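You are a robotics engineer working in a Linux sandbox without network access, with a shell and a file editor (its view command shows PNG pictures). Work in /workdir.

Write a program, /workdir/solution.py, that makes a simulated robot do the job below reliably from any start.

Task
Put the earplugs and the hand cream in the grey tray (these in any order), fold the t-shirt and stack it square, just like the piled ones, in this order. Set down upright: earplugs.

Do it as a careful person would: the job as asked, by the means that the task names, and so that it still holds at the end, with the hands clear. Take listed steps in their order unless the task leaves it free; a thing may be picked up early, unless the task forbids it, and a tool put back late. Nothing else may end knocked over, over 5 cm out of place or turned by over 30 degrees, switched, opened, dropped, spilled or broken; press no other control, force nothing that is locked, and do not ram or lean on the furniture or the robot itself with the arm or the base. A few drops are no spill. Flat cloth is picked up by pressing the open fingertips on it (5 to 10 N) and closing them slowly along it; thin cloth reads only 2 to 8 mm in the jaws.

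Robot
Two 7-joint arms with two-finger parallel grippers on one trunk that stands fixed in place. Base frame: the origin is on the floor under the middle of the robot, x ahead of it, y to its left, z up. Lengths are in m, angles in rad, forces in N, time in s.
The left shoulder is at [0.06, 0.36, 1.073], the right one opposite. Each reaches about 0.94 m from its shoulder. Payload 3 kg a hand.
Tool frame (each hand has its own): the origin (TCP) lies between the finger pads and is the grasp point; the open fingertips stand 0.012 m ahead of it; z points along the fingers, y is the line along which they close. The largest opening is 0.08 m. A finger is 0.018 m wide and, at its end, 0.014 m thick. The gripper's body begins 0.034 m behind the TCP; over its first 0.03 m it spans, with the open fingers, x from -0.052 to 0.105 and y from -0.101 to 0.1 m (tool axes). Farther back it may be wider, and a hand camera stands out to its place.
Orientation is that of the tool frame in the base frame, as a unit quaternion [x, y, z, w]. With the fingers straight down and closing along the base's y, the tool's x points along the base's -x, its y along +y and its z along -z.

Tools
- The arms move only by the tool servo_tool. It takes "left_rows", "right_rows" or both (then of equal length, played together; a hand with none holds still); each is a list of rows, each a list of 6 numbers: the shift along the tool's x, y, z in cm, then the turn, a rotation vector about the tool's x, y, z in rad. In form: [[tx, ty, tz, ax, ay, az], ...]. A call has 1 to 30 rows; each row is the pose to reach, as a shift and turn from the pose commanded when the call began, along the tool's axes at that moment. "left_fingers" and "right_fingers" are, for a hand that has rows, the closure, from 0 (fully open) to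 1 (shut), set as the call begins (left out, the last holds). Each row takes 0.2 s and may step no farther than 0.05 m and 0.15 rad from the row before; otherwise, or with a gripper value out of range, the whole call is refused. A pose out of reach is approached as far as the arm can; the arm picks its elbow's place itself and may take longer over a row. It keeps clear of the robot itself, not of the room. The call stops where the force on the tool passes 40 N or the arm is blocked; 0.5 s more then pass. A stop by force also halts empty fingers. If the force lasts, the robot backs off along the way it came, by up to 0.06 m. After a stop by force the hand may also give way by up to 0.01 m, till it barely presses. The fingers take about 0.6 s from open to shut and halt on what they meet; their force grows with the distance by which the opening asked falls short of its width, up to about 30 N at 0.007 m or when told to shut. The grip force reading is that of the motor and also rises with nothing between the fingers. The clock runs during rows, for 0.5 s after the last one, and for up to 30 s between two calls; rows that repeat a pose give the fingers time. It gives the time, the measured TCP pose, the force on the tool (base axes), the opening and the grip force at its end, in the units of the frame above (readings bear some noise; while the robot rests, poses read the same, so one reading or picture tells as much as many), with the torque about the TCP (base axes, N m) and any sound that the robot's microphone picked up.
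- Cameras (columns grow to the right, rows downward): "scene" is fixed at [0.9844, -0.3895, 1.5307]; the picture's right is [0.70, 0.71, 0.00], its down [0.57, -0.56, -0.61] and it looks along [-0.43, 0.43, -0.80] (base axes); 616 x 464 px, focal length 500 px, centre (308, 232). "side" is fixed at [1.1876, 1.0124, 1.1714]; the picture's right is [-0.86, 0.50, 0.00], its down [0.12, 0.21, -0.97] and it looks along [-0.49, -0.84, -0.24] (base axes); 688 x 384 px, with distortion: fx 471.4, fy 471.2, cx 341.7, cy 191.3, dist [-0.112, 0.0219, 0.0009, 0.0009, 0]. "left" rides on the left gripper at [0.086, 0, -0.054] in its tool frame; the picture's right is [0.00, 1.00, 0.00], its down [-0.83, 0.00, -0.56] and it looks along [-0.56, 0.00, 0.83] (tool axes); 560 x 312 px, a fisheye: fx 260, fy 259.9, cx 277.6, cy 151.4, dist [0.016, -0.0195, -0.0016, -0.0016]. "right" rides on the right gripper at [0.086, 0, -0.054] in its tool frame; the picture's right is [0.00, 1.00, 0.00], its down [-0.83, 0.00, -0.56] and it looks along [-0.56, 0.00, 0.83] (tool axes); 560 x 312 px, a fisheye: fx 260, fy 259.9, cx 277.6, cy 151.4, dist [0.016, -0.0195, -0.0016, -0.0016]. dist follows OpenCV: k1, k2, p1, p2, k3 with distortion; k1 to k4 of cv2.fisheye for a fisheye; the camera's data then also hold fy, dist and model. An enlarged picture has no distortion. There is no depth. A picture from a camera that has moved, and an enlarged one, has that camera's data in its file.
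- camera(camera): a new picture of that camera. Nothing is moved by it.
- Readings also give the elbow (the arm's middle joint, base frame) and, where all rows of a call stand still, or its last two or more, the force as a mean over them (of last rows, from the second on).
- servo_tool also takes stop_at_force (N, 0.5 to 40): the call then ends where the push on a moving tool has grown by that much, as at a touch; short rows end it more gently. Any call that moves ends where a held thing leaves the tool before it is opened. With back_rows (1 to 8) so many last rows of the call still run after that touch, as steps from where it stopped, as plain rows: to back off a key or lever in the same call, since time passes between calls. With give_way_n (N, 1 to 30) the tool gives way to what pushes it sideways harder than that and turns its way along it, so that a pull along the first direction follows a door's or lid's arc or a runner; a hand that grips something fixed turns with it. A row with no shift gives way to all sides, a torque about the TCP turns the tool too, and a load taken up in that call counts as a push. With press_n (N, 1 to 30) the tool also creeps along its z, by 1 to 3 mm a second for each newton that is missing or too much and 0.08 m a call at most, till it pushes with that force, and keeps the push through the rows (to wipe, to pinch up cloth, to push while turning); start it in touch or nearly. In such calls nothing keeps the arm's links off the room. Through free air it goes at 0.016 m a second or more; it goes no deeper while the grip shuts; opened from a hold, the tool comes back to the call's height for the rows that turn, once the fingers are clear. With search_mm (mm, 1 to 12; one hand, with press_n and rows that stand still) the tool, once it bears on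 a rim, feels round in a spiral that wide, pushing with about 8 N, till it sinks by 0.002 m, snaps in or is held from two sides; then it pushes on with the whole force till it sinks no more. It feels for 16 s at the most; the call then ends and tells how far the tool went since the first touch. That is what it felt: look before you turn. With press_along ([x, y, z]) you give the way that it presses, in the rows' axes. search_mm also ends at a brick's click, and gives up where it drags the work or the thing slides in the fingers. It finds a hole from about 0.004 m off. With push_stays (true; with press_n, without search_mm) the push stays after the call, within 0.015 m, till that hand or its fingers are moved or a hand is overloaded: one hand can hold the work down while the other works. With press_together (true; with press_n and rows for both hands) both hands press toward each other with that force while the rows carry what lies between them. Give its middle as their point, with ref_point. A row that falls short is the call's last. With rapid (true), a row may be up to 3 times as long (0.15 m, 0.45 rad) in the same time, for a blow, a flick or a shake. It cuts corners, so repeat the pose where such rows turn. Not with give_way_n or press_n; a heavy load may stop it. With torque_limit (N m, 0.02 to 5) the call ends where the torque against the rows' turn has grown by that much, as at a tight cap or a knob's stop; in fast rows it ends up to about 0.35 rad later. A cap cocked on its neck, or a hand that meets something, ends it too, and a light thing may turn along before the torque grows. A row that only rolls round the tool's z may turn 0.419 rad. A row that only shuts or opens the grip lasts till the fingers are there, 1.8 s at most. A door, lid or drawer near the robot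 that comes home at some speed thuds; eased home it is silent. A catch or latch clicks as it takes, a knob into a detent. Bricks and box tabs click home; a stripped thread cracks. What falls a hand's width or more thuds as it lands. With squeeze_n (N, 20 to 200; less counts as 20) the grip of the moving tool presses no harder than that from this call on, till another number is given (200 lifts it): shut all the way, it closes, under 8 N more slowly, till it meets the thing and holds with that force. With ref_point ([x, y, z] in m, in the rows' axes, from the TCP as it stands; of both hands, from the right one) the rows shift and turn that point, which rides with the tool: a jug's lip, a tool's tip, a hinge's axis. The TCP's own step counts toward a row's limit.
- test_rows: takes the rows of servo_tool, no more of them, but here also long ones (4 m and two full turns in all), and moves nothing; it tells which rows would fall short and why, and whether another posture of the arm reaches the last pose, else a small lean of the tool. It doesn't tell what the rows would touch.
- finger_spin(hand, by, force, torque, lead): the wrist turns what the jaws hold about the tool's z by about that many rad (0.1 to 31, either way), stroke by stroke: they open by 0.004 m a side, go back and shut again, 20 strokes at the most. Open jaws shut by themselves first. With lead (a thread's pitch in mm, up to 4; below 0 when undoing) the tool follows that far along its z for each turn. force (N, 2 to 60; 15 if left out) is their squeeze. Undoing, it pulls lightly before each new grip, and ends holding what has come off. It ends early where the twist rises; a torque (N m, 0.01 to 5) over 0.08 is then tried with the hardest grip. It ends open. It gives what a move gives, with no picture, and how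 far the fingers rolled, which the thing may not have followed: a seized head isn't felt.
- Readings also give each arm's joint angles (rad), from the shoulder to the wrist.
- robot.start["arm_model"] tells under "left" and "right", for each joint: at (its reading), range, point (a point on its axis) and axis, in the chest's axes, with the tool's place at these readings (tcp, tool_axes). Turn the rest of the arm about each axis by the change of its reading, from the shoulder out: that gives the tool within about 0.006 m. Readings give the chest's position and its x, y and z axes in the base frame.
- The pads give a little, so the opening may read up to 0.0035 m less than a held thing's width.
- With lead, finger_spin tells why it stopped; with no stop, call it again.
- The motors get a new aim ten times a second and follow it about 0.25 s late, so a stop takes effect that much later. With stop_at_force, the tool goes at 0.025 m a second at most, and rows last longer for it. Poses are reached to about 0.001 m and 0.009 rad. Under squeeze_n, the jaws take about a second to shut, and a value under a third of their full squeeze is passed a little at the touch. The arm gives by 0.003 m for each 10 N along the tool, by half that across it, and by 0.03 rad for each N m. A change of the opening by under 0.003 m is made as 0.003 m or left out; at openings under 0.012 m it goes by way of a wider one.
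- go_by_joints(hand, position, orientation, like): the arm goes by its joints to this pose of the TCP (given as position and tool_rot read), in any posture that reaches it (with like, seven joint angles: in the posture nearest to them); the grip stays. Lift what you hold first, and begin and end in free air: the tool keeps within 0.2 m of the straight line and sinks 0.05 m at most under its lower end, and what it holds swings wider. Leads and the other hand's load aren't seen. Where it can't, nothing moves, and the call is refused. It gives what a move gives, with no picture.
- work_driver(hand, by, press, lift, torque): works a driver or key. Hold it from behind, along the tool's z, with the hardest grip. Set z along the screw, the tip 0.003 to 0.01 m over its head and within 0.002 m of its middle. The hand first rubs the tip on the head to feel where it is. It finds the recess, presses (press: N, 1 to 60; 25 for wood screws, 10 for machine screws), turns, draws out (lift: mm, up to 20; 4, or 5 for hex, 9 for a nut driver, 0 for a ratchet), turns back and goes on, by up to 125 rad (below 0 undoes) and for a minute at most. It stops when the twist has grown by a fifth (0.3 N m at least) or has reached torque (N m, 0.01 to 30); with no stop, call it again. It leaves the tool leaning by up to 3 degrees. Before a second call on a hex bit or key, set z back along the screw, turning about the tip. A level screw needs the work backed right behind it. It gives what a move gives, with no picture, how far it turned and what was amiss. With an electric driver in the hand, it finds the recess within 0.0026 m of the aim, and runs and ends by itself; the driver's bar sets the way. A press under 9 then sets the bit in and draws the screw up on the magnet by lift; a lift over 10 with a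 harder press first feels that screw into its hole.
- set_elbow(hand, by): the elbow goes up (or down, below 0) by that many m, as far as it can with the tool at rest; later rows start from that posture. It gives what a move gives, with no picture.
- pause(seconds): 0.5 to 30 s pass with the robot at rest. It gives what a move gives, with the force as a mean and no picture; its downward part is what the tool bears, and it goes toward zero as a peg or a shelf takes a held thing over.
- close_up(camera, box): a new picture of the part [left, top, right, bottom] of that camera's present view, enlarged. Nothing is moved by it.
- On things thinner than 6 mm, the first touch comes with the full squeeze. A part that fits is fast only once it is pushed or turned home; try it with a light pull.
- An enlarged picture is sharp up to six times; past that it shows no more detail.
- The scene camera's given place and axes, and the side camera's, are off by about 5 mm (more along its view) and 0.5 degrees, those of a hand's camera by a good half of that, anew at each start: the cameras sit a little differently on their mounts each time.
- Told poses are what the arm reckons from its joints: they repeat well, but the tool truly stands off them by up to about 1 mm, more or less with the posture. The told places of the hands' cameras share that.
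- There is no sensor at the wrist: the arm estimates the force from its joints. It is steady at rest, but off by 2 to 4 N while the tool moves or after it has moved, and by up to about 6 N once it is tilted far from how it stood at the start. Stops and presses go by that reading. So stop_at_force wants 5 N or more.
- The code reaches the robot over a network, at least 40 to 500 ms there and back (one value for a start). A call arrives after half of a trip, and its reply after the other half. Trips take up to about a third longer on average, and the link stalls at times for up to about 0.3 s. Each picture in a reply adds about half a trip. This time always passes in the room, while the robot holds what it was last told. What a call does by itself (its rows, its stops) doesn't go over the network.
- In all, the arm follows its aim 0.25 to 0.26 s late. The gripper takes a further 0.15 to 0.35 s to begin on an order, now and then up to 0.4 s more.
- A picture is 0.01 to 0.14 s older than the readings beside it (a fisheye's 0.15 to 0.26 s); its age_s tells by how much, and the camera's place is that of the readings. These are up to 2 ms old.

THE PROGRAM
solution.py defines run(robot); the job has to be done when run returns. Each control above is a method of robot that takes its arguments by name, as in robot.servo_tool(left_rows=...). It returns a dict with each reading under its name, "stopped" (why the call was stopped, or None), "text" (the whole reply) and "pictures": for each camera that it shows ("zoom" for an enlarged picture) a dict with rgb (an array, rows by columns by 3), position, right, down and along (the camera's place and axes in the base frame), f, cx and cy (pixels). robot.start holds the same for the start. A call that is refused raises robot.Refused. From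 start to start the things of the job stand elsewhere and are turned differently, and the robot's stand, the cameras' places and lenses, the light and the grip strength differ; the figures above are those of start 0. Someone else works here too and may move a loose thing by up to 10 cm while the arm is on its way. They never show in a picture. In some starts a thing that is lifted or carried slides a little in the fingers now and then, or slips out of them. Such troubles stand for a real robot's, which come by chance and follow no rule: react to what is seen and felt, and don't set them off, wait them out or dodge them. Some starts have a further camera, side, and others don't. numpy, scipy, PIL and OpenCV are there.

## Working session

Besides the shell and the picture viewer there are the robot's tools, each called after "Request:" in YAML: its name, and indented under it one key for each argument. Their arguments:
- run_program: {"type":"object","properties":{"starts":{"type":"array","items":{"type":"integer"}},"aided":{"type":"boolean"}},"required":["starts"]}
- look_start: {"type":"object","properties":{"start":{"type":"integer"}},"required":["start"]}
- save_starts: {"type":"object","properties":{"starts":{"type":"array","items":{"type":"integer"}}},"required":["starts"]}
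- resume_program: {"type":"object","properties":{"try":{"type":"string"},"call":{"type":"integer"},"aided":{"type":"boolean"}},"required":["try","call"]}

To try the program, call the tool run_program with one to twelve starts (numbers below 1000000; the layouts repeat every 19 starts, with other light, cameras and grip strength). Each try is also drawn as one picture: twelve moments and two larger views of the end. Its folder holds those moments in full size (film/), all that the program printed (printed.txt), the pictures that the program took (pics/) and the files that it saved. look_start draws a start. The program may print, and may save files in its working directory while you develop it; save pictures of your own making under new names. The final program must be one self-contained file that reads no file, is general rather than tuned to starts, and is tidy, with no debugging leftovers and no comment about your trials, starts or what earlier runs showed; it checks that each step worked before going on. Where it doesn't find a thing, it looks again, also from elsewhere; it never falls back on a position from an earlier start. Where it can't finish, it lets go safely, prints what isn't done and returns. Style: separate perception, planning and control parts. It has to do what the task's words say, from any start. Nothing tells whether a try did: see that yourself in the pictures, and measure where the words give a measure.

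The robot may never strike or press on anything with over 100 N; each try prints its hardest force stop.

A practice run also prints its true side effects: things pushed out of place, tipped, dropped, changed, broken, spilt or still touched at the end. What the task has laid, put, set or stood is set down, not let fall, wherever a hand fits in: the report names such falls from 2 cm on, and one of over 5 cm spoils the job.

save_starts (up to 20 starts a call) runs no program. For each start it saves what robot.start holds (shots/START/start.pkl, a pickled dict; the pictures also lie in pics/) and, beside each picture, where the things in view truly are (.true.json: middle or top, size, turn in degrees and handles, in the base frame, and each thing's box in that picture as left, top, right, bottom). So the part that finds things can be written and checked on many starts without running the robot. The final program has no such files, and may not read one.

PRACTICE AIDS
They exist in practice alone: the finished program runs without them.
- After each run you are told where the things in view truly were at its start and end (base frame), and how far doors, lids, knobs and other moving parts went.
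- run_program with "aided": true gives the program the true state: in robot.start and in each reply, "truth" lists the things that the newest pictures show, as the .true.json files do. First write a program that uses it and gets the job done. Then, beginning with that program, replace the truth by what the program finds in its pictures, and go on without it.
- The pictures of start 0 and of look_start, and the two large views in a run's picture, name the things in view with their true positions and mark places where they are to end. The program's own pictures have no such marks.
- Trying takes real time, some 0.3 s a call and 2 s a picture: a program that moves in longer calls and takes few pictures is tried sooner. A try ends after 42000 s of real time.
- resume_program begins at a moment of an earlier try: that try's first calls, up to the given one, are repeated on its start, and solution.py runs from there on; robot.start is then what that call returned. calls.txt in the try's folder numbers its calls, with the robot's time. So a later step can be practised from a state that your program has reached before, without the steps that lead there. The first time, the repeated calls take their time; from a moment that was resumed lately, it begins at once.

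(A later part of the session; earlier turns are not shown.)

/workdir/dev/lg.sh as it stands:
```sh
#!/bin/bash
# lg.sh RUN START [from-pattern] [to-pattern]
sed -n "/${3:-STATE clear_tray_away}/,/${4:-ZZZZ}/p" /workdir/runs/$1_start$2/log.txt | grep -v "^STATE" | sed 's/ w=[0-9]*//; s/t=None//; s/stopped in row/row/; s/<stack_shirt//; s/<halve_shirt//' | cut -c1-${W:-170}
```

Request:
run_program:
  starts: [42,17,5]
  aided: true

```text
start 42: the program ran to its end; ended at 119 s after 87 calls; force stops 0; side effects: tee pile was pushed out of place; picture: runs/036_start42/film.png
truly, at the start (base frame, m): earplugs middle [0.665, 0.151, 0.763], turned -108.0 degrees; grey tray top [0.677, 0.341, 0.744], turned -81.0 degrees; hand cream middle [0.786, 0.206, 0.755], turned -165.0 degrees; work t-shirt middle [0.79, -0.141, 0.757], its own corners (two of the hem, then the upper outer ends) [[0.758, -0.288, 0.742], [0.78, -0.282, 0.741], [0.596, -0.081, 0.741], [0.687, -0.174, 0.746]], the middle of its top edge [0.854, 0.112, 0.746], 32% lying open; grey tray middle [0.677, 0.341, 0.752], turned -81.0 degrees
truly, at the end (base frame, m): earplugs middle [0.665, 0.151, 0.763], turned -108.0 degrees; grey tray top [0.677, 0.341, 0.744], turned -81.0 degrees; hand cream middle [0.786, 0.206, 0.755], turned -165.0 degrees; work t-shirt middle [0.79, -0.141, 0.757], its own corners (two of the hem, then the upper outer ends) [[0.758, -0.288, 0.742], [0.78, -0.282, 0.741], [0.596, -0.081, 0.741], [0.687, -0.174, 0.746]], the middle of its top edge [0.854, 0.112, 0.746], 32% lying open; grey tray middle [0.677, 0.341, 0.752], turned -81.0 degrees; folded work t-shirt middle [0.811, -0.739, 0.769], turned -93.0 degrees; folded work t-shirt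 middle [0.822, -0.75, 0.749], turned -95.0 degrees

start 17: the program ran to its end; ended at 119 s after 86 calls; force stops 0; side effects: tee pile was pushed out of place; picture: runs/036_start17/film.png
truly, at the start (base frame, m): earplugs middle [0.635, 0.217, 0.763], turned -117.0 degrees; grey tray top [0.752, 0.375, 0.744], turned -68.0 degrees; hand cream middle [0.735, 0.216, 0.755], turned 11.0 degrees; work t-shirt middle [0.79, -0.141, 0.757], its own corners (two of the hem, then the upper outer ends) [[0.758, -0.288, 0.742], [0.78, -0.282, 0.741], [0.596, -0.081, 0.741], [0.687, -0.174, 0.746]], the middle of its top edge [0.854, 0.112, 0.746], 32% lying open; grey tray middle [0.752, 0.375, 0.752], turned -68.0 degrees
truly, at the end (base frame, m): earplugs middle [0.635, 0.217, 0.763], turned -117.0 degrees; grey tray top [0.752, 0.375, 0.744], turned -68.0 degrees; hand cream middle [0.735, 0.216, 0.755], turned 11.0 degrees; work t-shirt middle [0.79, -0.141, 0.757], its own corners (two of the hem, then the upper outer ends) [[0.758, -0.288, 0.742], [0.78, -0.282, 0.741], [0.596, -0.081, 0.741], [0.687, -0.174, 0.746]], the middle of its top edge [0.854, 0.112, 0.746], 32% lying open; grey tray middle [0.752, 0.375, 0.752], turned -68.0 degrees; folded work t-shirt middle [0.811, -0.714, 0.769], turned -93.0 degrees; folded work t-shirt middle [0.822, -0.726, 0.749], turned -96.0 degrees

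start 5: the program ran to its end; ended at 110 s after 83 calls; force stops 1, the hardest at 40 N; side effects: tee pile was pushed out of place; tee pile is still touched; picture: runs/036_start5/film.png
truly, at the start (base frame, m): earplugs middle [0.615, 0.191, 0.763], turned -97.0 degrees; grey tray top [0.741, 0.364, 0.744], turned -64.0 degrees; hand cream middle [0.7, 0.216, 0.755], turned -97.0 degrees; work t-shirt middle [0.79, -0.141, 0.757], its own corners (two of the hem, then the upper outer ends) [[0.758, -0.288, 0.742], [0.78, -0.282, 0.741], [0.596, -0.081, 0.741], [0.687, -0.174, 0.746]], the middle of its top edge [0.854, 0.112, 0.746], 32% lying open; grey tray middle [0.741, 0.364, 0.752], turned -64.0 degrees
truly, at the end (base frame, m): earplugs middle [0.615, 0.191, 0.763], turned -97.0 degrees; grey tray top [0.741, 0.364, 0.744], turned -64.0 degrees; hand cream middle [0.7, 0.216, 0.755], turned -97.0 degrees; work t-shirt middle [0.79, -0.141, 0.757], its own corners (two of the hem, then the upper outer ends) [[0.758, -0.288, 0.742], [0.78, -0.282, 0.741], [0.596, -0.081, 0.741], [0.687, -0.174, 0.746]], the middle of its top edge [0.854, 0.112, 0.746], 32% lying open; folded work t-shirt middle [0.774, -0.71, 0.749], turned -110.0 degrees; folded work t-shirt middle [0.77, -0.709, 0.769], turned -107.0 degrees; grey tray middle [0.741, 0.364, 0.752], turned -64.0 degrees
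<run_path>.Trouble: a move was stopped: stopped in row 3 (right hand): the force on the tool passed its limit at 40 N (the readings are from after the stop); the commanded pose is now the measured one
```

```bash
cd /workdir; for s in 42 5; do echo == $s; W=170 dev/lg.sh 036 $s "# plan" | grep -v "T hem\|touch_down\|rise\|drag\|search\|dev.* right" | sed 's/dev<<module><_run_code//; s/folded work t-shirt//; s/Place(centre=array//g; s/angle=np.float64//g' | awk '/ T /{if(t){print t, $0; t=""}else t=$0; next}{if(t)print t; t=""; print}' | cut -c1-150 | head -70; done
```

```text
== 42
   # plan 10 -0.0498 ([ 0.646, -0.628]), (-52.420108110529)) ([ 0.791, -0.763]), (-4.24930423137485))
[30]  10 t=47.3 | r 0.481,-0.498,0.757 F0,-1,1 o79.7 g0
   # down q [-0.087  0.449 -0.265  2.59  -0.44  -0.028  1.035] elbow [ 0.266 -0.4    1.323]
[31]  2 t=48.4 | r 0.500,-0.521,0.757 F-1,1,2 o79.7 g0
      T  0.659,-0.646,0.749 -143.0       T  0.669,-0.644,0.769 -141.0
[33]  5 t=50.2 | r 0.514,-0.618,0.757 F1,0,1 o79.7 g0
   # pushed q [-0.646  0.546  0.056  2.349 -0.494  0.087  0.545] elbow [ 0.25  -0.498  1.3  ]
   # expect ([ 0.682, -0.684]), (-37.3736150316318))
      T  0.709,-0.690,0.749 -130.0       T  0.715,-0.689,0.769 -128.0
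[35]  5 t=52.7 | r 0.551,-0.713,0.757 F-1,0,1 o79.7 g0
   # pushed q [-0.976  0.709  0.293  2.061 -0.49   0.253  0.072] elbow [ 0.229 -0.566  1.262]
   # expect ([ 0.731, -0.73 ]), (-21.316680405247084))
      T  0.767,-0.717,0.749 -114.0       T  0.767,-0.717,0.769 -112.0
[37]  5 t=54.5 | r 0.613,-0.800,0.756 F-1,-1,-0 o79.7 g0
   # pushed q [-1.079  0.963  0.438  1.599 -0.461  0.552 -0.382] elbow [ 0.233 -0.61   1.192]
   # expect ([ 0.791, -0.763]), (-4.24930423137485))
      T  0.827,-0.743,0.749 -97.0       T  0.821,-0.730,0.769 -95.0
[39]  1 t=55.6 | r 0.589,-0.798,0.767 F0,-0,0 o79.7 g0
      T  0.821,-0.730,0.769 -95.0       T  0.827,-0.743,0.749 -97.0
   # seen ([ 0.799, -0.73 ]), (-4.8093961951451085)) planned ([ 0.791, -0.763]), (-4.24930423137485))
      T  0.821,-0.730,0.769 -95.0       T  0.827,-0.743,0.749 -97.0
      T  0.673,-0.618,0.769 -142.0       T  0.664,-0.622,0.749 -144.0
   # plan 0 -0.0366 ([ 0.652, -0.61 ]), (-53.26387599311648)) ([ 0.791, -0.763]), (-4.660733618553515)
[52]  11 t=77.1 | r 0.504,-0.471,0.755 F-1,0,1 o80.0 g0
   # down q [-0.668  0.487  0.314  2.459 -0.604  0.257  1.131] elbow [ 0.246 -0.475  1.316]
[53]  2 t=78.2 | r 0.521,-0.494,0.756 F-1,1,1 o80.0 g0
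      T  0.669,-0.628,0.749 -144.0       T  0.678,-0.624,0.769 -142.0
[55]  5 t=79.9 | r 0.528,-0.592,0.755 F-2,1,1 o79.7 g0
   # pushed q [-0.932  0.606  0.398  2.241 -0.597  0.396  0.632] elbow [ 0.23  -0.535  1.29 ]
   # expect ([ 0.686, -0.67 ]), (-38.61345889625756))
      T  0.710,-0.677,0.749 -130.0       T  0.715,-0.675,0.769 -128.0
[57]  5 t=82.4 | r 0.560,-0.690,0.756 F-0,-1,-0 o80.0 g0
   # pushed q [-1.054  0.757  0.454  1.953 -0.606  0.572  0.209] elbow [ 0.225 -0.578  1.251]
   # expect ([ 0.732, -0.723]), (-22.412411438069906))
      T  0.765,-0.716,0.749 -115.0       T  0.764,-0.716,0.769 -112.0
[59]  5 t=84.3 | r 0.616,-0.785,0.756 F-2,1,0 o80.0 g0
   # pushed q [-1.077  1.009  0.518  1.497 -0.621  0.803 -0.243] elbow [ 0.241 -0.61   1.181]
   # expect ([ 0.791, -0.763]), (-4.660733618553515))
      T  0.826,-0.753,0.749 -97.0       T  0.817,-0.739,0.769 -95.0
[61]  1 t=85.4 | r 0.592,-0.783,0.765 F-0,-0,1 o80.0 g0
      T  0.817,-0.739,0.769 -95.0
   # seen ([ 0.796, -0.738]), (-5.152434140167111)) planned ([ 0.791, -0.763]), (-4.660733618553515))
      T  0.817,-0.739,0.769 -95.0       T  0.672,-0.621,0.769 -142.0
      T  0.665,-0.626,0.749 -145.0
   # plan 15 -0.0391 ([ 0.651, -0.613]), (-53.14135462424196)) ([ 0.791, -0.763]), (-4.581212228368756
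[75]  11 t=107.7 | r 0.496,-0.473,0.756 F1,0,2 o80.0 g0
   # down q [-0.796  0.506  0.405  2.428 -1.58   0.309  2.007] elbow [ 0.237 -0.494  1.312]
[76]  3 t=108.9 | r 0.515,-0.497,0.757 F1,0,1 o80.0 g1
      T  0.667,-0.630,0.749 -145.0       T  0.675,-0.625,0.769 -142.0
[78]  5 t=110.7 | r 0.523,-0.595,0.758 F-1,2,7 o80.0 g0
   # pushed q [-1.002  0.614  0.375  2.26  -1.403  0.197  1.323] elbow [ 0.217 -0.55   1.287]
   # expect ([ 0.685, -0.673]), (-38.398629538473635))
      T  0.712,-0.674,0.749 -129.0       T  0.714,-0.671,0.769 -126.0
[80]  5 t=112.5 | r 0.555,-0.694,0.758 F-3,7,13 o80.0 g0
   # pushed q [-1.253  0.798  0.545  2.056 -1.091  0.272  0.532] elbow [ 0.187 -0.609  1.243]
   # expect ([ 0.732, -0.724]), (-22.2119154065159))
      T  0.764,-0.711,0.749 -113.0       T  0.759,-0.710,0.769 -110.0
[82]  5 t=114.2 | r 0.611,-0.789,0.759 F-5,5,15 o80.0 g0
   # pushed q [-1.349  1.08   0.731  1.653 -0.915  0.548 -0.119] elbow [ 0.182 -0.648  1.168]
   # expect ([ 0.791, -0.763]), (-4.581212228368756))
      T  0.822,-0.750,0.749 -95.0       T  0.811,-0.739,0.769 -93.0
[84]  1 t=115.3 | r 0.589,-0.785,0.760 F1,0,2 o80.0 g0
      T  0.811,-0.739,0.769 -93.0       T  0.822,-0.750,0.749 -95.0
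   # seen ([ 0.791, -0.739]), (-3.0104354419275476)) planned ([ 0.791, -0.763]), (-4.581212228368756))
== 5
   # plan 10 -0.049 ([ 0.644, -0.617]), (-52.96045326726309)) ([ 0.791, -0.755]), (-4.2501833806057405
[30]  11 t=45.9 | r 0.479,-0.484,0.757 F-0,0,-1 o79.6 g0
   # down q [-0.047  0.443 -0.281  2.599 -0.49  -0.024  1.117] elbow [ 0.266 -0.393  1.324]
[31]  3 t=47.1 | r 0.501,-0.507,0.756 F-1,0,-0 o79.6 g0
      T  0.660,-0.635,0.749 -143.0       T  0.669,-0.633,0.769 -140.0
[33]  5 t=48.9 | r 0.512,-0.607,0.756 F-1,0,-0 o79.6 g0
   # pushed q [-0.635  0.539  0.054  2.368 -0.536  0.07   0.599] elbow [ 0.25  -0.495  1.302]
   # expect ([ 0.681, -0.674]), (-37.786581521630936))
      T  0.708,-0.679,0.749 -131.0       T  0.713,-0.677,0.769 -128.0
[35]  5 t=50.7 | r 0.550,-0.702,0.757 F-0,1,-1 o79.6 g0
   # pushed q [-0.967  0.698  0.297  2.079 -0.518  0.258  0.117] elbow [ 0.229 -0.563  1.264]
   # expect ([ 0.73 , -0.721]), (-21.549824892745157))
      T  0.766,-0.705,0.749 -115.0       T  0.766,-0.706,0.769 -112.0
[37]  5 t=52.4 | r 0.612,-0.791,0.757 F-3,1,-2 o79.7 g0
   # pushed q [-1.087  0.946  0.449  1.639 -0.487  0.524 -0.346] elbow [ 0.231 -0.609  1.197]
   # expect ([ 0.791, -0.755]), (-4.2501833806057405))
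      T  0.826,-0.732,0.749 -97.0       T  0.820,-0.718,0.769 -95.0
[39]  1 t=53.4 | r 0.589,-0.789,0.766 F0,-1,-0 o79.6 g0
      T  0.820,-0.718,0.769 -95.0       T  0.826,-0.732,0.749 -97.0
   # seen ([ 0.796, -0.717]), (-5.666621486344524)) planned ([ 0.791, -0.755]), (-4.2501833806057405))
      T  0.820,-0.718,0.769 -95.0       T  0.826,-0.732,0.749 -97.0
      T  0.668,-0.609,0.769 -141.0       T  0.659,-0.612,0.749 -143.0
   # plan 0 -0.0326 ([ 0.651, -0.599]), (-52.43375734782766)) ([ 0.791, -0.754]), (-4.709448613704957)
[53]  11 t=75.4 | r 0.502,-0.459,0.755 F-0,-0,-0 o79.8 g0
   # down q [-0.665  0.487  0.33   2.466 -0.62   0.258  1.152] elbow [ 0.247 -0.473  1.316]
[54]  2 t=76.4 | r 0.520,-0.482,0.755 F0,0,-0 o79.8 g0
      T  0.663,-0.619,0.749 -143.0       T  0.672,-0.616,0.769 -141.0
[56]  5 t=78.2 | r 0.529,-0.580,0.755 F-2,1,-1 o79.8 g0
   # pushed q [-0.927  0.604  0.41   2.251 -0.614  0.396  0.663] elbow [ 0.231 -0.533  1.29 ]
   # expect ([ 0.685, -0.66 ]), (-38.19776759314978))
      T  0.707,-0.670,0.749 -130.0       T  0.711,-0.668,0.769 -127.0
[58]  5 t=79.9 | r 0.560,-0.678,0.756 F-1,0,-0 o79.8 g0
   # pushed q [-1.065  0.75   0.471  1.984 -0.634  0.55   0.236] elbow [ 0.224 -0.577  1.254]
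   # expect ([ 0.732, -0.713]), (-22.289664681775545))
      T  0.763,-0.709,0.749 -114.0       T  0.761,-0.709,0.769 -112.0
[60]  5 t=81.6 | r 0.616,-0.772,0.755 F-1,1,-1 o79.9 g0
   # pushed q [-1.061  0.99   0.506  1.531 -0.609  0.789 -0.225] elbow [ 0.243 -0.606  1.186]
   # expect ([ 0.791, -0.754]), (-4.709448613704957))
      T  0.826,-0.749,0.749 -98.0       T  0.818,-0.735,0.769 -95.0
[62]  1 t=82.7 | r 0.592,-0.771,0.765 F-1,1,0 o79.8 g0
      T  0.818,-0.735,0.769 -95.0       T  0.826,-0.749,0.749 -98.0
   # seen ([ 0.796, -0.735]), (-5.781235486812303)) planned ([ 0.791, -0.754]), (-4.709448613704957))
      T  0.818,-0.735,0.769 -95.0       T  0.826,-0.749,0.749 -98.0
      T  0.669,-0.611,0.769 -141.0       T  0.661,-0.616,0.749 -144.0
   # plan 15 -0.0355 ([ 0.651, -0.602]), (-52.70677864299944)) ([ 0.791, -0.754]), (-4.640609193060953
[76]  11 t=104.2 | r 0.495,-0.460,0.756 F-1,0,-0 o79.9 g0
   # down q [-0.836  0.517  0.471  2.436 -1.573  0.349  2.   ] elbow [ 0.235 -0.498  1.311]
[77]  3 t=105.4 | r 0.516,-0.484,0.757 F-2,1,0 o80.0 g0
      T  0.664,-0.620,0.749 -144.0       T  0.672,-0.614,0.769 -141.0
[79]  5 t=107.1 | r 0.526,-0.581,0.758 F-2,5,6 o80.0 g0
   # pushed q [-1.011  0.618  0.408  2.267 -1.457  0.215  1.382] elbow [ 0.218 -0.55   1.287]
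   # expect ([ 0.685, -0.662]), (-38.25496318922389))
      T  0.710,-0.665,0.749 -129.0       T  0.713,-0.661,0.769 -126.0
[81]  5 t=108.9 | r 0.554,-0.680,0.758 F-5,6,11 o80.0 g0
   # pushed q [-1.257  0.794  0.562  2.073 -1.141  0.288  0.597] elbow [ 0.186 -0.607  1.245]
   # expect ([ 0.732, -0.715]), (-22.232906705911063))
      T  0.762,-0.703,0.749 -113.0       T  0.758,-0.701,0.769 -110.0
[83]  5 t=110.1 | r 0.565,-0.700,0.758 F-1,0,-0 o79.9 g0 STOP row 3 (right hand): the force on the tool passed its limit at 40 N (the reading
Traceback (most recent call last):
  File "solution.py", line 1247, in run
    dev(robot)
    ~~~^^^^^^^
  File "solution.py", line 1288, in dev
    arms.move(*({'right': poses[i]} for i in part)); q('pushed')
    ~~~~~~~~~^^^^^^^^^^^^^^^^^^^^^^^^^^^^^^^^^^^^^^
  File "solution.py", line 733, in move
    raise Trouble(f"a move was stopped: {stopped}")
<run_path>.Trouble: a move was stopped: row 3 (right hand): the force on the tool passed its limit at 40 N (the readings are from after the stop); the
```

```bash
cd /workdir && for s in 38 39 41 42 44 47; do echo == $s; W=220 dev/lg.sh 034 $s "STATE turn_over" "STATE see_half" | grep -A1 "^\[.* right $\|# hem\|# collar" | grep "T hem\|# hem\|# collar" | sed 's/Place(centre=array//g; s/angle=np.float64//g; s/ top.*//' | cut -c1-150; done
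```

```text
== 38
      T hem 0.867,-0.241,0.769 0.840,0.224,0.788 cuff 0.716,0.269,0.753 0.749,-0.261,0.760 neck 0.629,-0.012,0.742
   # collar ([ 0.611, -0.014]), (4.366659370160221))
      T hem 0.696,-0.206,0.742 0.682,0.267,0.742 cuff 0.745,0.293,0.757 0.728,-0.175,0.762 neck 0.672,0.050,0.834
   # hem 0.66 inset 0.0838
      T hem 0.639,-0.218,0.742 0.616,0.258,0.742 cuff 0.726,0.262,0.745 0.723,-0.180,0.761 neck 0.669,0.049,0.838
   # hem 0.626 inset 0.0838
      T hem 0.567,-0.223,0.742 0.540,0.255,0.742 cuff 0.729,0.269,0.747 0.722,-0.167,0.760 neck 0.666,0.052,0.839
   # hem 0.554 inset 0.0838
      T hem 0.566,-0.223,0.742 0.537,0.254,0.742 cuff 0.688,0.269,0.742 0.695,-0.165,0.755 neck 0.559,0.055,0.747
== 39
      T hem 0.858,-0.238,0.774 0.837,0.210,0.791 cuff 0.721,0.252,0.755 0.758,-0.261,0.759 neck 0.634,-0.019,0.742
   # collar ([ 0.618, -0.021]), (3.9366893863683003))
      T hem 0.680,-0.171,0.749 0.689,0.285,0.742 cuff 0.745,0.298,0.761 0.816,-0.157,0.786 neck 0.668,0.056,0.816
   # hem 0.668 inset 0.0871
      T hem 0.571,-0.176,0.744 0.579,0.289,0.742 cuff 0.742,0.292,0.763 0.793,-0.208,0.774 neck 0.666,0.056,0.816
   # hem 0.558 inset 0.0871
      T hem 0.627,-0.176,0.748 0.641,0.290,0.742 cuff 0.746,0.318,0.765 0.824,-0.168,0.790 neck 0.667,0.055,0.819
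   # hem 0.616 inset 0.0871
      T hem 0.627,-0.175,0.749 0.641,0.290,0.742 cuff 0.731,0.313,0.742 0.785,-0.171,0.768 neck 0.622,0.055,0.744
== 41
      T hem 0.854,-0.241,0.763 0.842,0.228,0.769 cuff 0.717,0.282,0.756 0.738,-0.250,0.765 neck 0.622,0.008,0.742
   # collar ([0.605, 0.006]), (-0.18986398251087166))
      T hem 0.713,-0.201,0.742 0.705,0.273,0.742 cuff 0.727,0.299,0.754 0.730,-0.208,0.761 neck 0.676,0.049,0.825
   # hem 0.662 inset 0.0869
      T hem 0.628,-0.198,0.742 0.623,0.278,0.742 cuff 0.727,0.289,0.756 0.720,-0.199,0.758 neck 0.674,0.050,0.823
   # hem 0.628 inset 0.0869
      T hem 0.559,-0.204,0.742 0.551,0.274,0.742 cuff 0.712,0.285,0.751 0.720,-0.192,0.755 neck 0.675,0.051,0.820
   # hem 0.558 inset 0.0869
      T hem 0.558,-0.204,0.742 0.547,0.272,0.742 cuff 0.696,0.285,0.744 0.698,-0.191,0.758 neck 0.590,0.054,0.746
== 42
      T hem 0.838,-0.244,0.759 0.808,0.224,0.749 cuff 0.713,0.272,0.750 0.734,-0.259,0.759 neck 0.619,-0.004,0.742
   # collar ([ 0.603, -0.002]), (1.4027015021703733))
      T hem 0.684,-0.197,0.742 0.682,0.281,0.742 cuff 0.732,0.263,0.749 0.755,-0.216,0.756 neck 0.664,0.041,0.846
   # hem 0.68 inset 0.0848
      T hem 0.557,-0.193,0.742 0.561,0.287,0.742 cuff 0.727,0.265,0.748 0.755,-0.203,0.754 neck 0.664,0.042,0.846
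   # hem 0.56 inset 0.0848
      T hem 0.606,-0.188,0.742 0.613,0.270,0.742 cuff 0.747,0.262,0.750 0.751,-0.206,0.751 neck 0.666,0.041,0.840
   # hem 0.606 inset 0.0848
      T hem 0.599,-0.188,0.742 0.613,0.270,0.742 cuff 0.746,0.260,0.746 0.736,-0.208,0.748 neck 0.559,0.039,0.743
== 44
      T hem 0.848,-0.246,0.771 0.837,0.221,0.750 cuff 0.710,0.263,0.753 0.714,-0.249,0.761 neck 0.613,0.008,0.742
   # collar ([0.593, 0.011]), (1.802379812449999))
      T hem 0.686,-0.183,0.753 0.678,0.261,0.742 cuff 0.736,0.283,0.755 0.827,-0.183,0.790 neck 0.672,0.052,0.826
   # hem 0.672 inset 0.0858
      T hem 0.571,-0.183,0.750 0.565,0.235,0.742 cuff 0.729,0.268,0.754 0.826,-0.177,0.791 neck 0.672,0.051,0.828
   # hem 0.558 inset 0.0858
      T hem 0.624,-0.180,0.745 0.616,0.236,0.742 cuff 0.737,0.274,0.754 0.826,-0.185,0.789 neck 0.672,0.052,0.823
   # hem 0.606 inset 0.0858
      T hem 0.624,-0.179,0.744 0.616,0.236,0.741 cuff 0.733,0.272,0.750 0.753,-0.254,0.748 neck 0.607,0.051,0.745
== 47
      T hem 0.850,-0.239,0.776 0.841,0.221,0.761 cuff 0.711,0.275,0.752 0.716,-0.247,0.759 neck 0.613,0.012,0.742
   # collar ([0.6 , 0.01]), (-5.684341886080802e-14))
      T hem 0.711,-0.205,0.742 0.695,0.268,0.742 cuff 0.713,0.268,0.753 0.725,-0.191,0.758 neck 0.677,0.049,0.829
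   # hem 0.646 inset 0.0816
      T hem 0.642,-0.205,0.742 0.626,0.271,0.742 cuff 0.697,0.278,0.752 0.724,-0.176,0.759 neck 0.679,0.049,0.825
   # hem 0.63 inset 0.0816
      T hem 0.587,-0.206,0.742 0.575,0.271,0.742 cuff 0.709,0.268,0.751 0.722,-0.170,0.757 neck 0.676,0.049,0.825
   # hem 0.58 inset 0.0816
      T hem 0.586,-0.206,0.742 0.574,0.271,0.742 cuff 0.702,0.265,0.744 0.714,-0.169,0.750 neck 0.598,0.057,0.747
```

```bash
cd /workdir && W=200 dev/lg.sh 034 39 "STATE turn_over" "STATE see_half" | grep "^\[" | cut -c1-150; X=0.46,1.02 Y=-0.3,0.4 R=0.0025 python3 dev/views.py 034 38,39,41,42,44,47 "fold_in_half|see_half"
```

```text
[79] see_shirt 12 t=156.8 | l 0.560,0.160,1.101 F1,1,-1 o80.0 g0 | r 0.561,-0.180,1.101 F2,1,1 o80.0 g0
[80] see_shirt left 
[81] see_shirt right 
[82] pinch<pinch<take_edge 15 t=161.5 | l 0.695,0.164,0.757 F0,1,-0 o40.0 g0 | r 0.717,-0.196,0.756 F0,1,3 o40.0 g0
[83] touch_down<pinch<pinch 3 t=162.9 | l 0.695,0.164,0.754 F-0,2,8 o40.0 g0 | r 0.718,-0.196,0.755 F-1,1,6 o40.0 g0
[84] set_fingers<pinch<pinch 1 t=168.7 | l 0.695,0.164,0.754 F-1,1,8 o4.3 g8 | r 0.719,-0.196,0.755 F-0,0,7 o2.7 g6
[85] swing<fold_in_half 14 t=172.3 | l 0.583,0.229,1.435 F-2,1,-2 o4.0 g7 | r 0.580,-0.138,1.437 F0,2,-1 o2.7 g5
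[86] swing<fold_in_half 28 t=179.0 | l 0.700,0.228,0.900 F-0,1,-1 o3.5 g6 | r 0.702,-0.135,0.900 F-1,2,2 o2.7 g5
[87] fold_in_half left 
[88] fold_in_half right 
[89] swing<fold_in_half 14 t=184.2 | l 0.579,0.229,1.439 F-3,2,-3 o3.5 g7 | r 0.582,-0.139,1.441 F1,2,0 o2.5 g5
[90] swing<fold_in_half 28 t=190.7 | l 0.699,0.227,0.900 F-1,2,-2 o3.2 g6 | r 0.701,-0.137,0.900 F2,1,2 o2.5 g5
[91] fold_in_half left 
[92] fold_in_half right 
[93] swing<fold_in_half 14 t=195.2 | l 0.580,0.227,1.440 F-3,2,-2 o3.2 g6 | r 0.582,-0.140,1.440 F-0,1,-2 o2.5 g6
[94] swing<fold_in_half 28 t=201.8 | l 0.701,0.228,0.900 F1,1,-2 o3.2 g6 | r 0.702,-0.140,0.900 F1,3,1 o2.5 g4
[95] fold_in_half left 
[96] fold_in_half right 
[97] swing<fold_in_half 7 t=205.0 | l 0.637,0.228,0.768 F-0,2,-0 o3.2 g6 | r 0.636,-0.139,0.768 F0,4,2 o2.5 g6
[98] set_fingers<release<fold_in_half 1 t=207.1 | l 0.637,0.228,0.768 F-0,2,-1 o44.7 g0 | r 0.635,-0.139,0.768 F-0,4,2 o45.0 g0
[99] release<fold_in_half 2 t=208.3 | l 0.637,0.228,0.847 F0,1,-2 o44.7 g0 | r 0.635,-0.139,0.847 F2,3,1 o45.0 g0
[100] see_shirt<see_half 12 t=211.5 | l 0.561,0.216,1.100 F0,2,-3 o79.8 g0 | r 0.561,-0.126,1.100 F1,3,-1 o80.0 g0
[101] see_shirt<see_half left 
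[102] see_shirt<see_half right 
```

View /workdir/v/o.png

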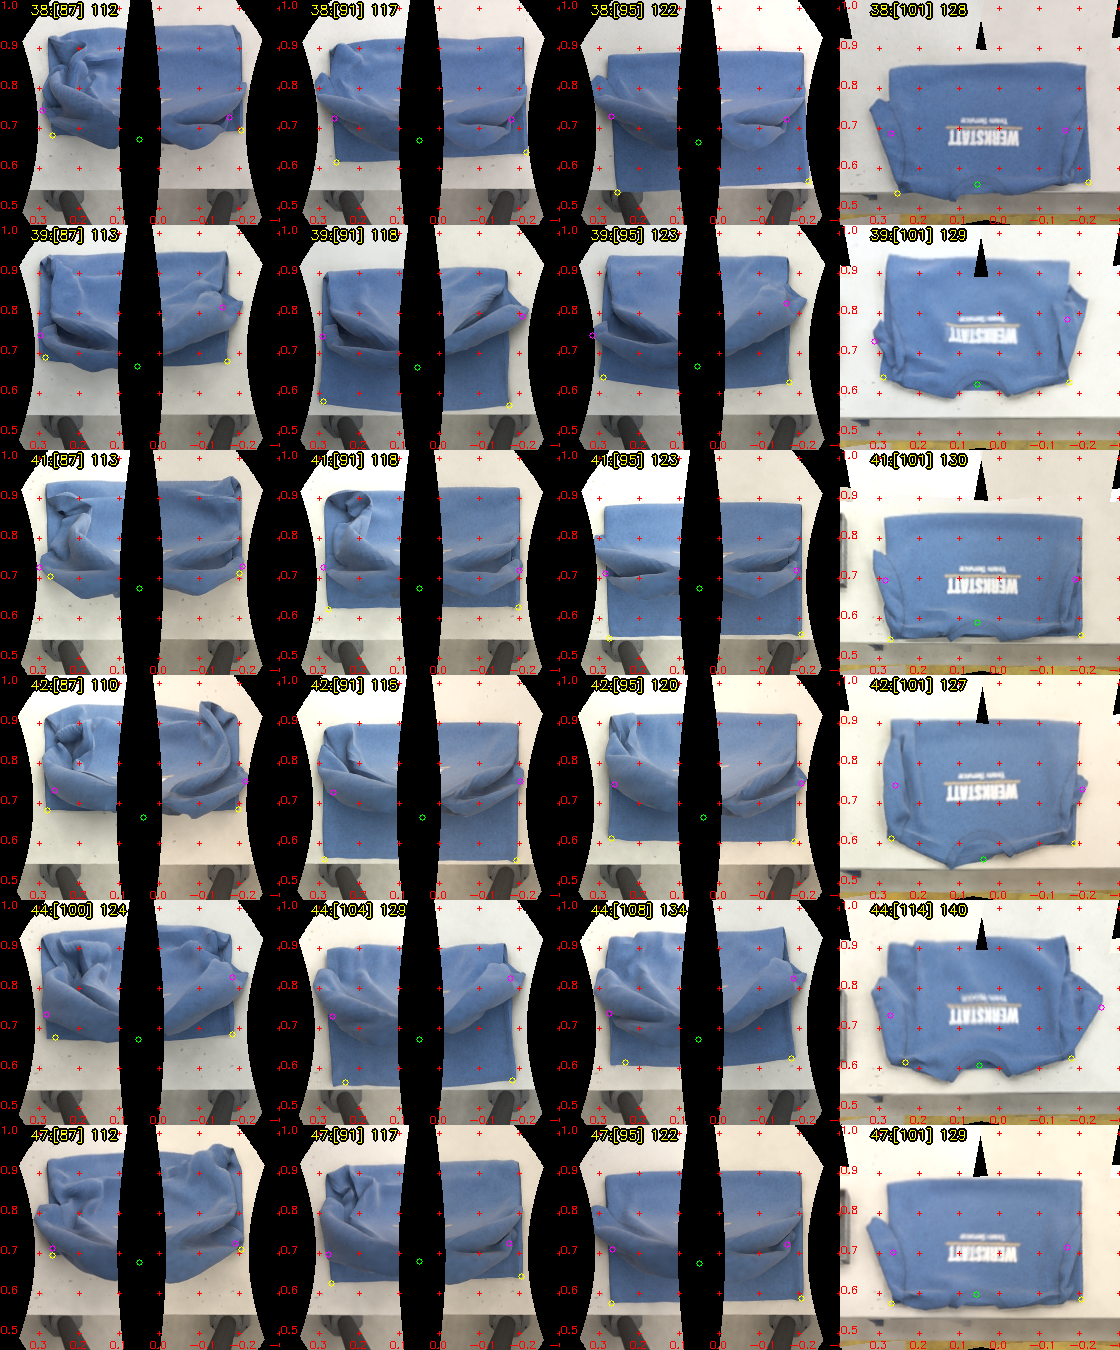

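```bash
cd /workdir && X=0.48,0.96 Y=-0.28,0.36 R=0.0013 C=3 G=1.3 python3 dev/views.py 034 38,41,47,39,42,44 "see_half" && cp v/o.png v/o1.png; A=0.26 R=0.0013 G=1.3 python3 dev/views.py 034 38,42 "top<|see_pile,0.795" -4: 
```

```text
(no output)
```

View /workdir/v/o1.png

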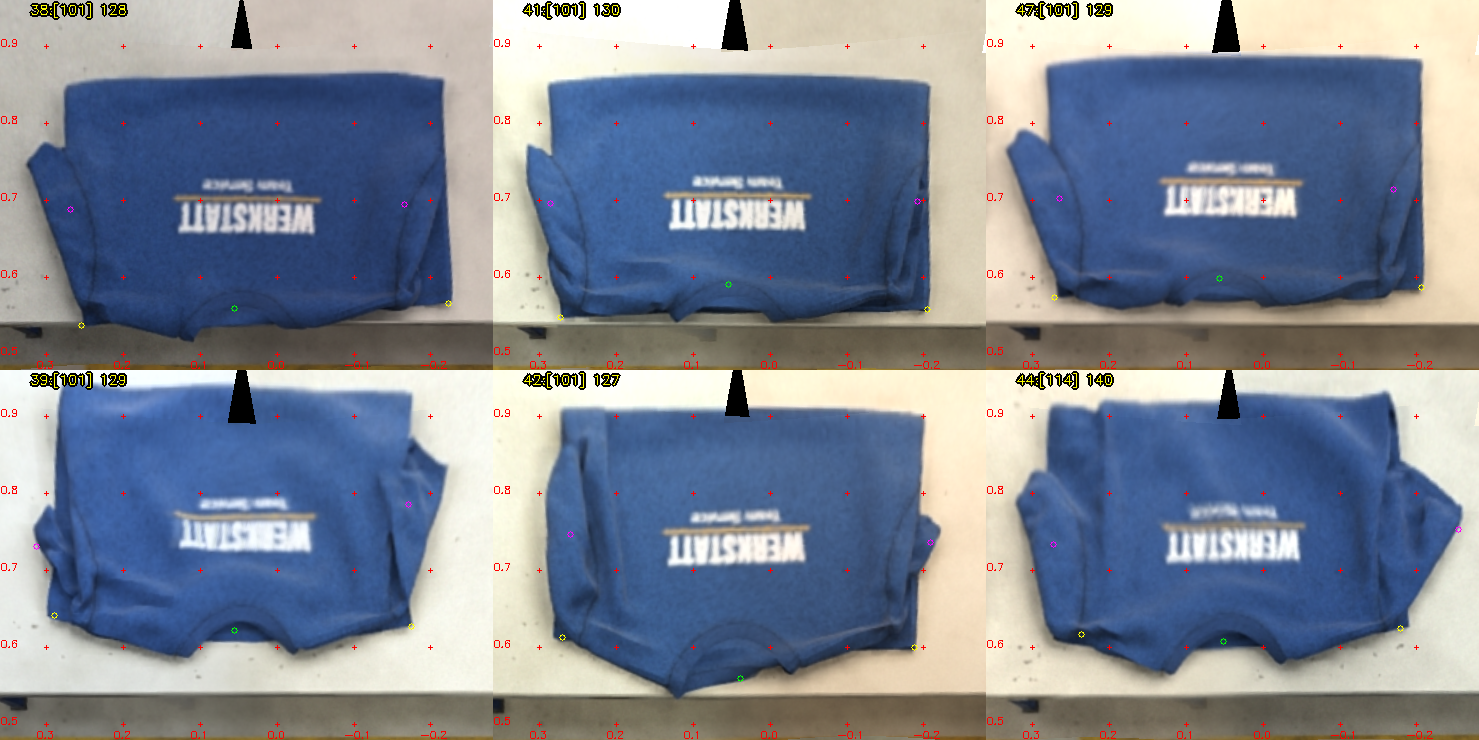

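View /workdir/v/o.png

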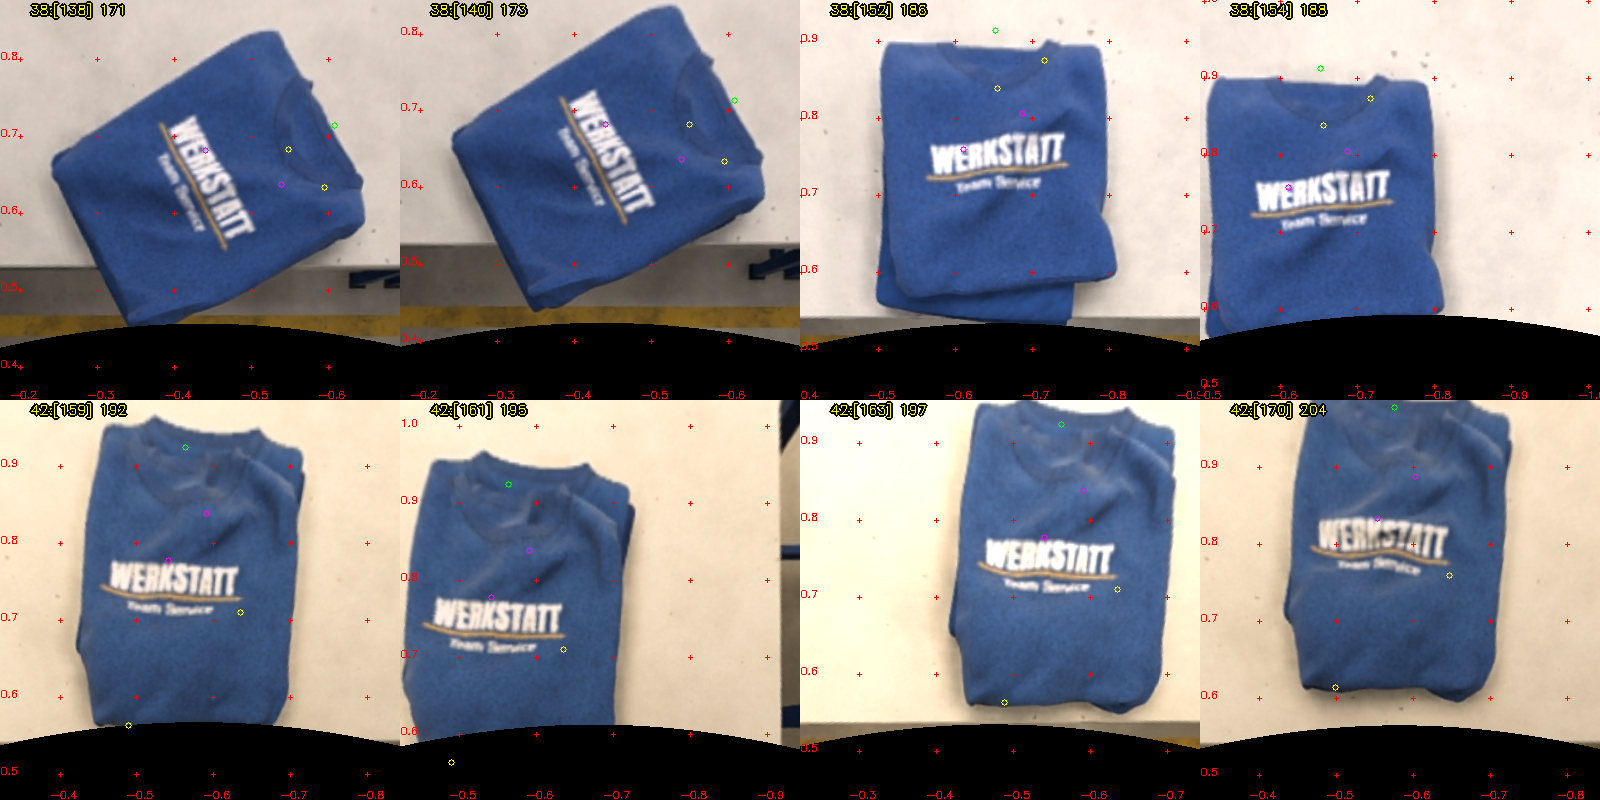

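```bash
cd /workdir && ls runs | awk -F_ '{print $1}' | uniq -c | tr '\n' ' '; echo; for r in $(ls runs | awk -F_ '{print $1}' | uniq | sed -n 8,28p); do d=$(ls -d runs/${r}_* | head -1); echo "$r: $(wc -l < $d/calls.txt) calls; $(tail -n 60 $d/solution.py | grep -i "def run\|^#" | tail -2 | tr '\n' ' ' | cut -c1-120)"; done; cat dev/e17.py | cut -c1-220
```

```text
      1 002       1 003       1 004       1 005       1 006       1 007       1 008       1 009       2 010       3 011       1 012       1 013       1 014       1 015      12 016       7 017       6 018       1 019       1 020       1 021       6 022       6 023       1 024       1 025       1 026       1 027       6 030       6 031       6 032       3 033       6 034       4 035       3 036 
009: 38 calls; def run(robot): 
010: 30 calls; def run(robot): 
011: 26 calls; def run(robot): 
012: 52 calls; def run(robot): 
013: 52 calls; def run(robot): 
014: 55 calls; def run(robot): 
015: 55 calls; def run(robot): 
016: 5 calls; def run(robot): 
017: 5 calls; def run(robot): 
018: 39 calls; def run(robot): 
019: 65 calls; def run(robot): 
020: 76 calls; def run(robot): 
021: 91 calls; def run(robot): 
022: 15 calls; def run(robot): 
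023: 110 calls; 
024: 119 calls; def run(robot): 
025: 125 calls; def run(robot): 
026: 139 calls; def run(robot): 
027: 153 calls; def run(robot): 
030: 67 calls; def run(robot): 
031: 118 calls; def run(robot): 
def pair(c,az,w,z,lo=0):
    l=(*(np.array(c)+unit(az)*w),z); r=(*(np.array(c)-unit(az)*w),z)
    return {'left':tilted('left',l,az-180,lo),'right':tilted('right',r,az,lo)}
def look(b,c,x=0.56,z=1.1):
    fly(b,[(9,'s',{'left':((x,c+0.17,z),ori(0,0)),'right':((x,c-0.17,z),ori(0,0))})],{'left':0,'right':0})
    return b.cam('right'),truth(b,'left')
def run(robot):
    b=Bot(robot); V=[3,0,4,1,6,5].index(startno())
    pile,sy=jars2(b); d=sy+0.291
    # cuffs
    b.play({'left':b.path('left',[((0.55,0.1+d,0.95),ori(-32,12))],0.048)},{'left':0.5})
    pinchn(b,{'right':((0.672,-0.328+d),ori(-12,0),0.04)},thick=0.008,above=0.06)
    b.go('right',((0.68,-0.38+d,0.85),ori(-12,30,toward=80)),step=0.048)
    pinchn(b,{'left':((0.622,-0.232+d),ori(-32,12),0.04)})
    c=-0.06
    b.go2((((0.62,-0.10+d,1.0),ori(-35,30)),((0.66,-0.40+d,1.0),ori(10,30))),
          (((0.62,c+0.22,1.25),ori(-25,45)),((0.62,c-0.30,1.25),ori(0,45))),
          (((0.56,c+0.35,1.40),ori(-15,55)),((0.56,c-0.35,1.40),ori(-5,55))),step=0.048)
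    w=0.35
    fly(b,[(3,'l',bar(0.49,1.33,w,c,45)),(5,'l',bar(0.49,1.10,w,c,30)),(8,'l',bar(0.84,0.98,w,c,30)),(3,'l',bar(0.89,1.07,w,c,40)),(6,'l',bar(0.87,0.80,0.30,c,22))])
    letgo(b,SH,0.06)
    _,t=look(b,c)
    # hem
    K=sorted([np.array(k[:2]) for k in t['own_corners'][:2]],key=lambda k:-k[1]); u=(K[0]-K[1])/np.linalg.norm(K[0]-K[1]); n=np.array([u[1],-u[0]]); a=np.degrees(np.arctan2(n[1],n[0]))
    L=K[0]-u*0.02+n*0.032; R=K[1]+u*0.02+n*0.032
    pinchn(b,{'left':(L,ori(a-90,0),0.04),'right':(R,ori(a+90,0),0.04)})
    w=np.linalg.norm(L-R)/2+0.003; c=-0.02
    B=lambda x,z,lo=0:bar2(x,z,w,c,lo)
    fly(b,[(7,'i',B(0.62,1.1,10)),(7,'o',B(0.58,1.46,40))])
    b.cam('scene')
    zt=(1.20,1.24,1.28)[V%3]
    fly(b,[(3,'s',B(0.48,1.42,35)),(6,'s',B(0.48,1.05,10)),(10,'s',B(0.86,zt,40))])
    b.cam('scene')
    fly(b,[(10,'s',B(0.86,0.80,15))])
    letgo(b,SH,0.05)
    _,t=look(b,c)
    # shoulders
    N=np.array(t['neck'][:2]); w=(0.20,0.17)[V%2]; back=0.03+0.02+(w-0.19)*0.3; N[0]=max(N[0],0.525)
    pinchn(b,{'left':(N+[back,w],ori(-90,0),0.04),'right':(N+[back,-w],ori(90,0),0.04)})
    w+=0.003; c=0.04
    fly(b,[(7,'i',B(0.62,1.1,10)),(7,'o',B(0.58,1.44,40))])
    b.cam('scene')
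    fly(b,[(3,'s',B(0.48,1.40,35)),(5,'s',B(0.48,1.08,10)),(9,'s',B(0.87,1.17,40)),(4,'s',B(0.885,1.03,35))])
    b.cam('scene'); b.cam('left')
    fly(b,[(7,'s',B(0.70,0.90,0))])
    b.cam('right'); t=truth(b,'left'); xh=np.mean([k[0] for k in t['own_corners'][:2]]); xs=max(xh+0.03+(w-0.135)*0.3-0.015,0.56)
    fly(b,[(5,'s',B(xs,0.79,0)),(2,'l',B(xs,0.768,0))])
    b.cam('scene')
    letgo(b,SH,0.045)
    pic,t=look(b,c)
    m=bluemask(pic,0.752); yL=c+0.135; xf=GX[(m>0)&(abs(GY-yL)<0.01)].max(); LOG('fold edge',xf,'hem',xh)
    # pile
    pc,pa,pl,pw=pile; g=pc-unit(pa)*0.09; goal=np.array([0.80,-0.73])
    fly(b,[(8,'s',{'right':((0.62,-0.5,1.0),ori(0))})])
    if np.linalg.norm(goal-pc)>0.05: pressdrag(b,'right',[(g,pa),(g+goal-pc,pa)],10); pc,pa,pl,pw=seepile(b,(0.62,-0.66,1.2))
    u,v=unit(pa),unit(pa+90); piv=pc+u*0.165+v*0.135; g=pc-u*0.135-v*0.105
    pressdrag(b,'right',[(piv+rz(np.radians(k))[:2,:2]@(g-piv),pa+39+k) for k in np.linspace(0,-90-pa,16)],8,f=0.75)
    pc,pa,pl,pw=seepile(b,(0.60,-0.45,1.2),az=-90)
    goal=np.array([0.66,-0.40]); g=pc-[0.03,0]
    pressdrag(b,'right',[(g,0),(g+goal-pc,0)],10)
    pc,pa,pl,pw=seepile(b,(0.52,-0.42,1.2),az=-90)
    # side
    N=np.array([xf-0.022,yL]); S=np.array([xh+0.022,yL])
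    fly(b,[(8,'i',{'left':((0.68,0.25,1.0),ori(-100,5,-20)),'right':((0.55,-0.15,1.1),ori(0,5,30))}),(7,'o',{'left':((*N,0.86),ori(-179,18,-20)),'right':((0.56,0.0,0.95),ori(0,15,40))})],{'left':0.5,'right':0.5})
    pinchn(b,{'left':(N,ori(-180,need_tilt('left',[*N,0.757],10,0.70),-20),0.04),'right':(S,ori(0,18,50),0.04)},thick=0.01)
    w=np.linalg.norm(N-S)/2+0.002; u=unit(pa); n=unit(pa+90); az=pa+180
    mid=pc-u*(pl/2-0.022-w); P=lambda s,z,lo=0:pair(mid+n*(s-pw/2),az,w,0.779+z,lo)
    fly(b,[(9,'i',pair((0.70,0.06),30,w,1.05,20)),(9,'o',pair((0.62,-0.15),85,w,1.38,35)),(7,'s',P(0.0,0.56,30))])
    b.cam('scene'); b.cam('left')
    zr=(0.25,0.27,0.23)[V//2]
    fly(b,[(12,'s',P(0.265,zr,20))]); b.cam('scene')
    fly(b,[(12,'s',P(0.005,0.04,0))]); b.cam('scene')
    letgo(b,SH,0.04,(-0.02,0,0.08))
    fly(b,[(9,'s',{'left':((0.5,0.2,1.1),ori(0,0)),'right':((0.52,pc[1],1.15),ori(0,0))})],{'left':0,'right':0})
    b.cam('scene'); b.cam('right'); LOG(b.r.camera(camera='right')['truth'])
```

```bash
cd /workdir && X=0.5,1.0 Y=-0.42,0.42 R=0.0017 C=3 G=1.3 python3 dev/views.py 034 38,41,47,39,42,44 "see_shirt<halve" 1
```

```text
(no output)
```

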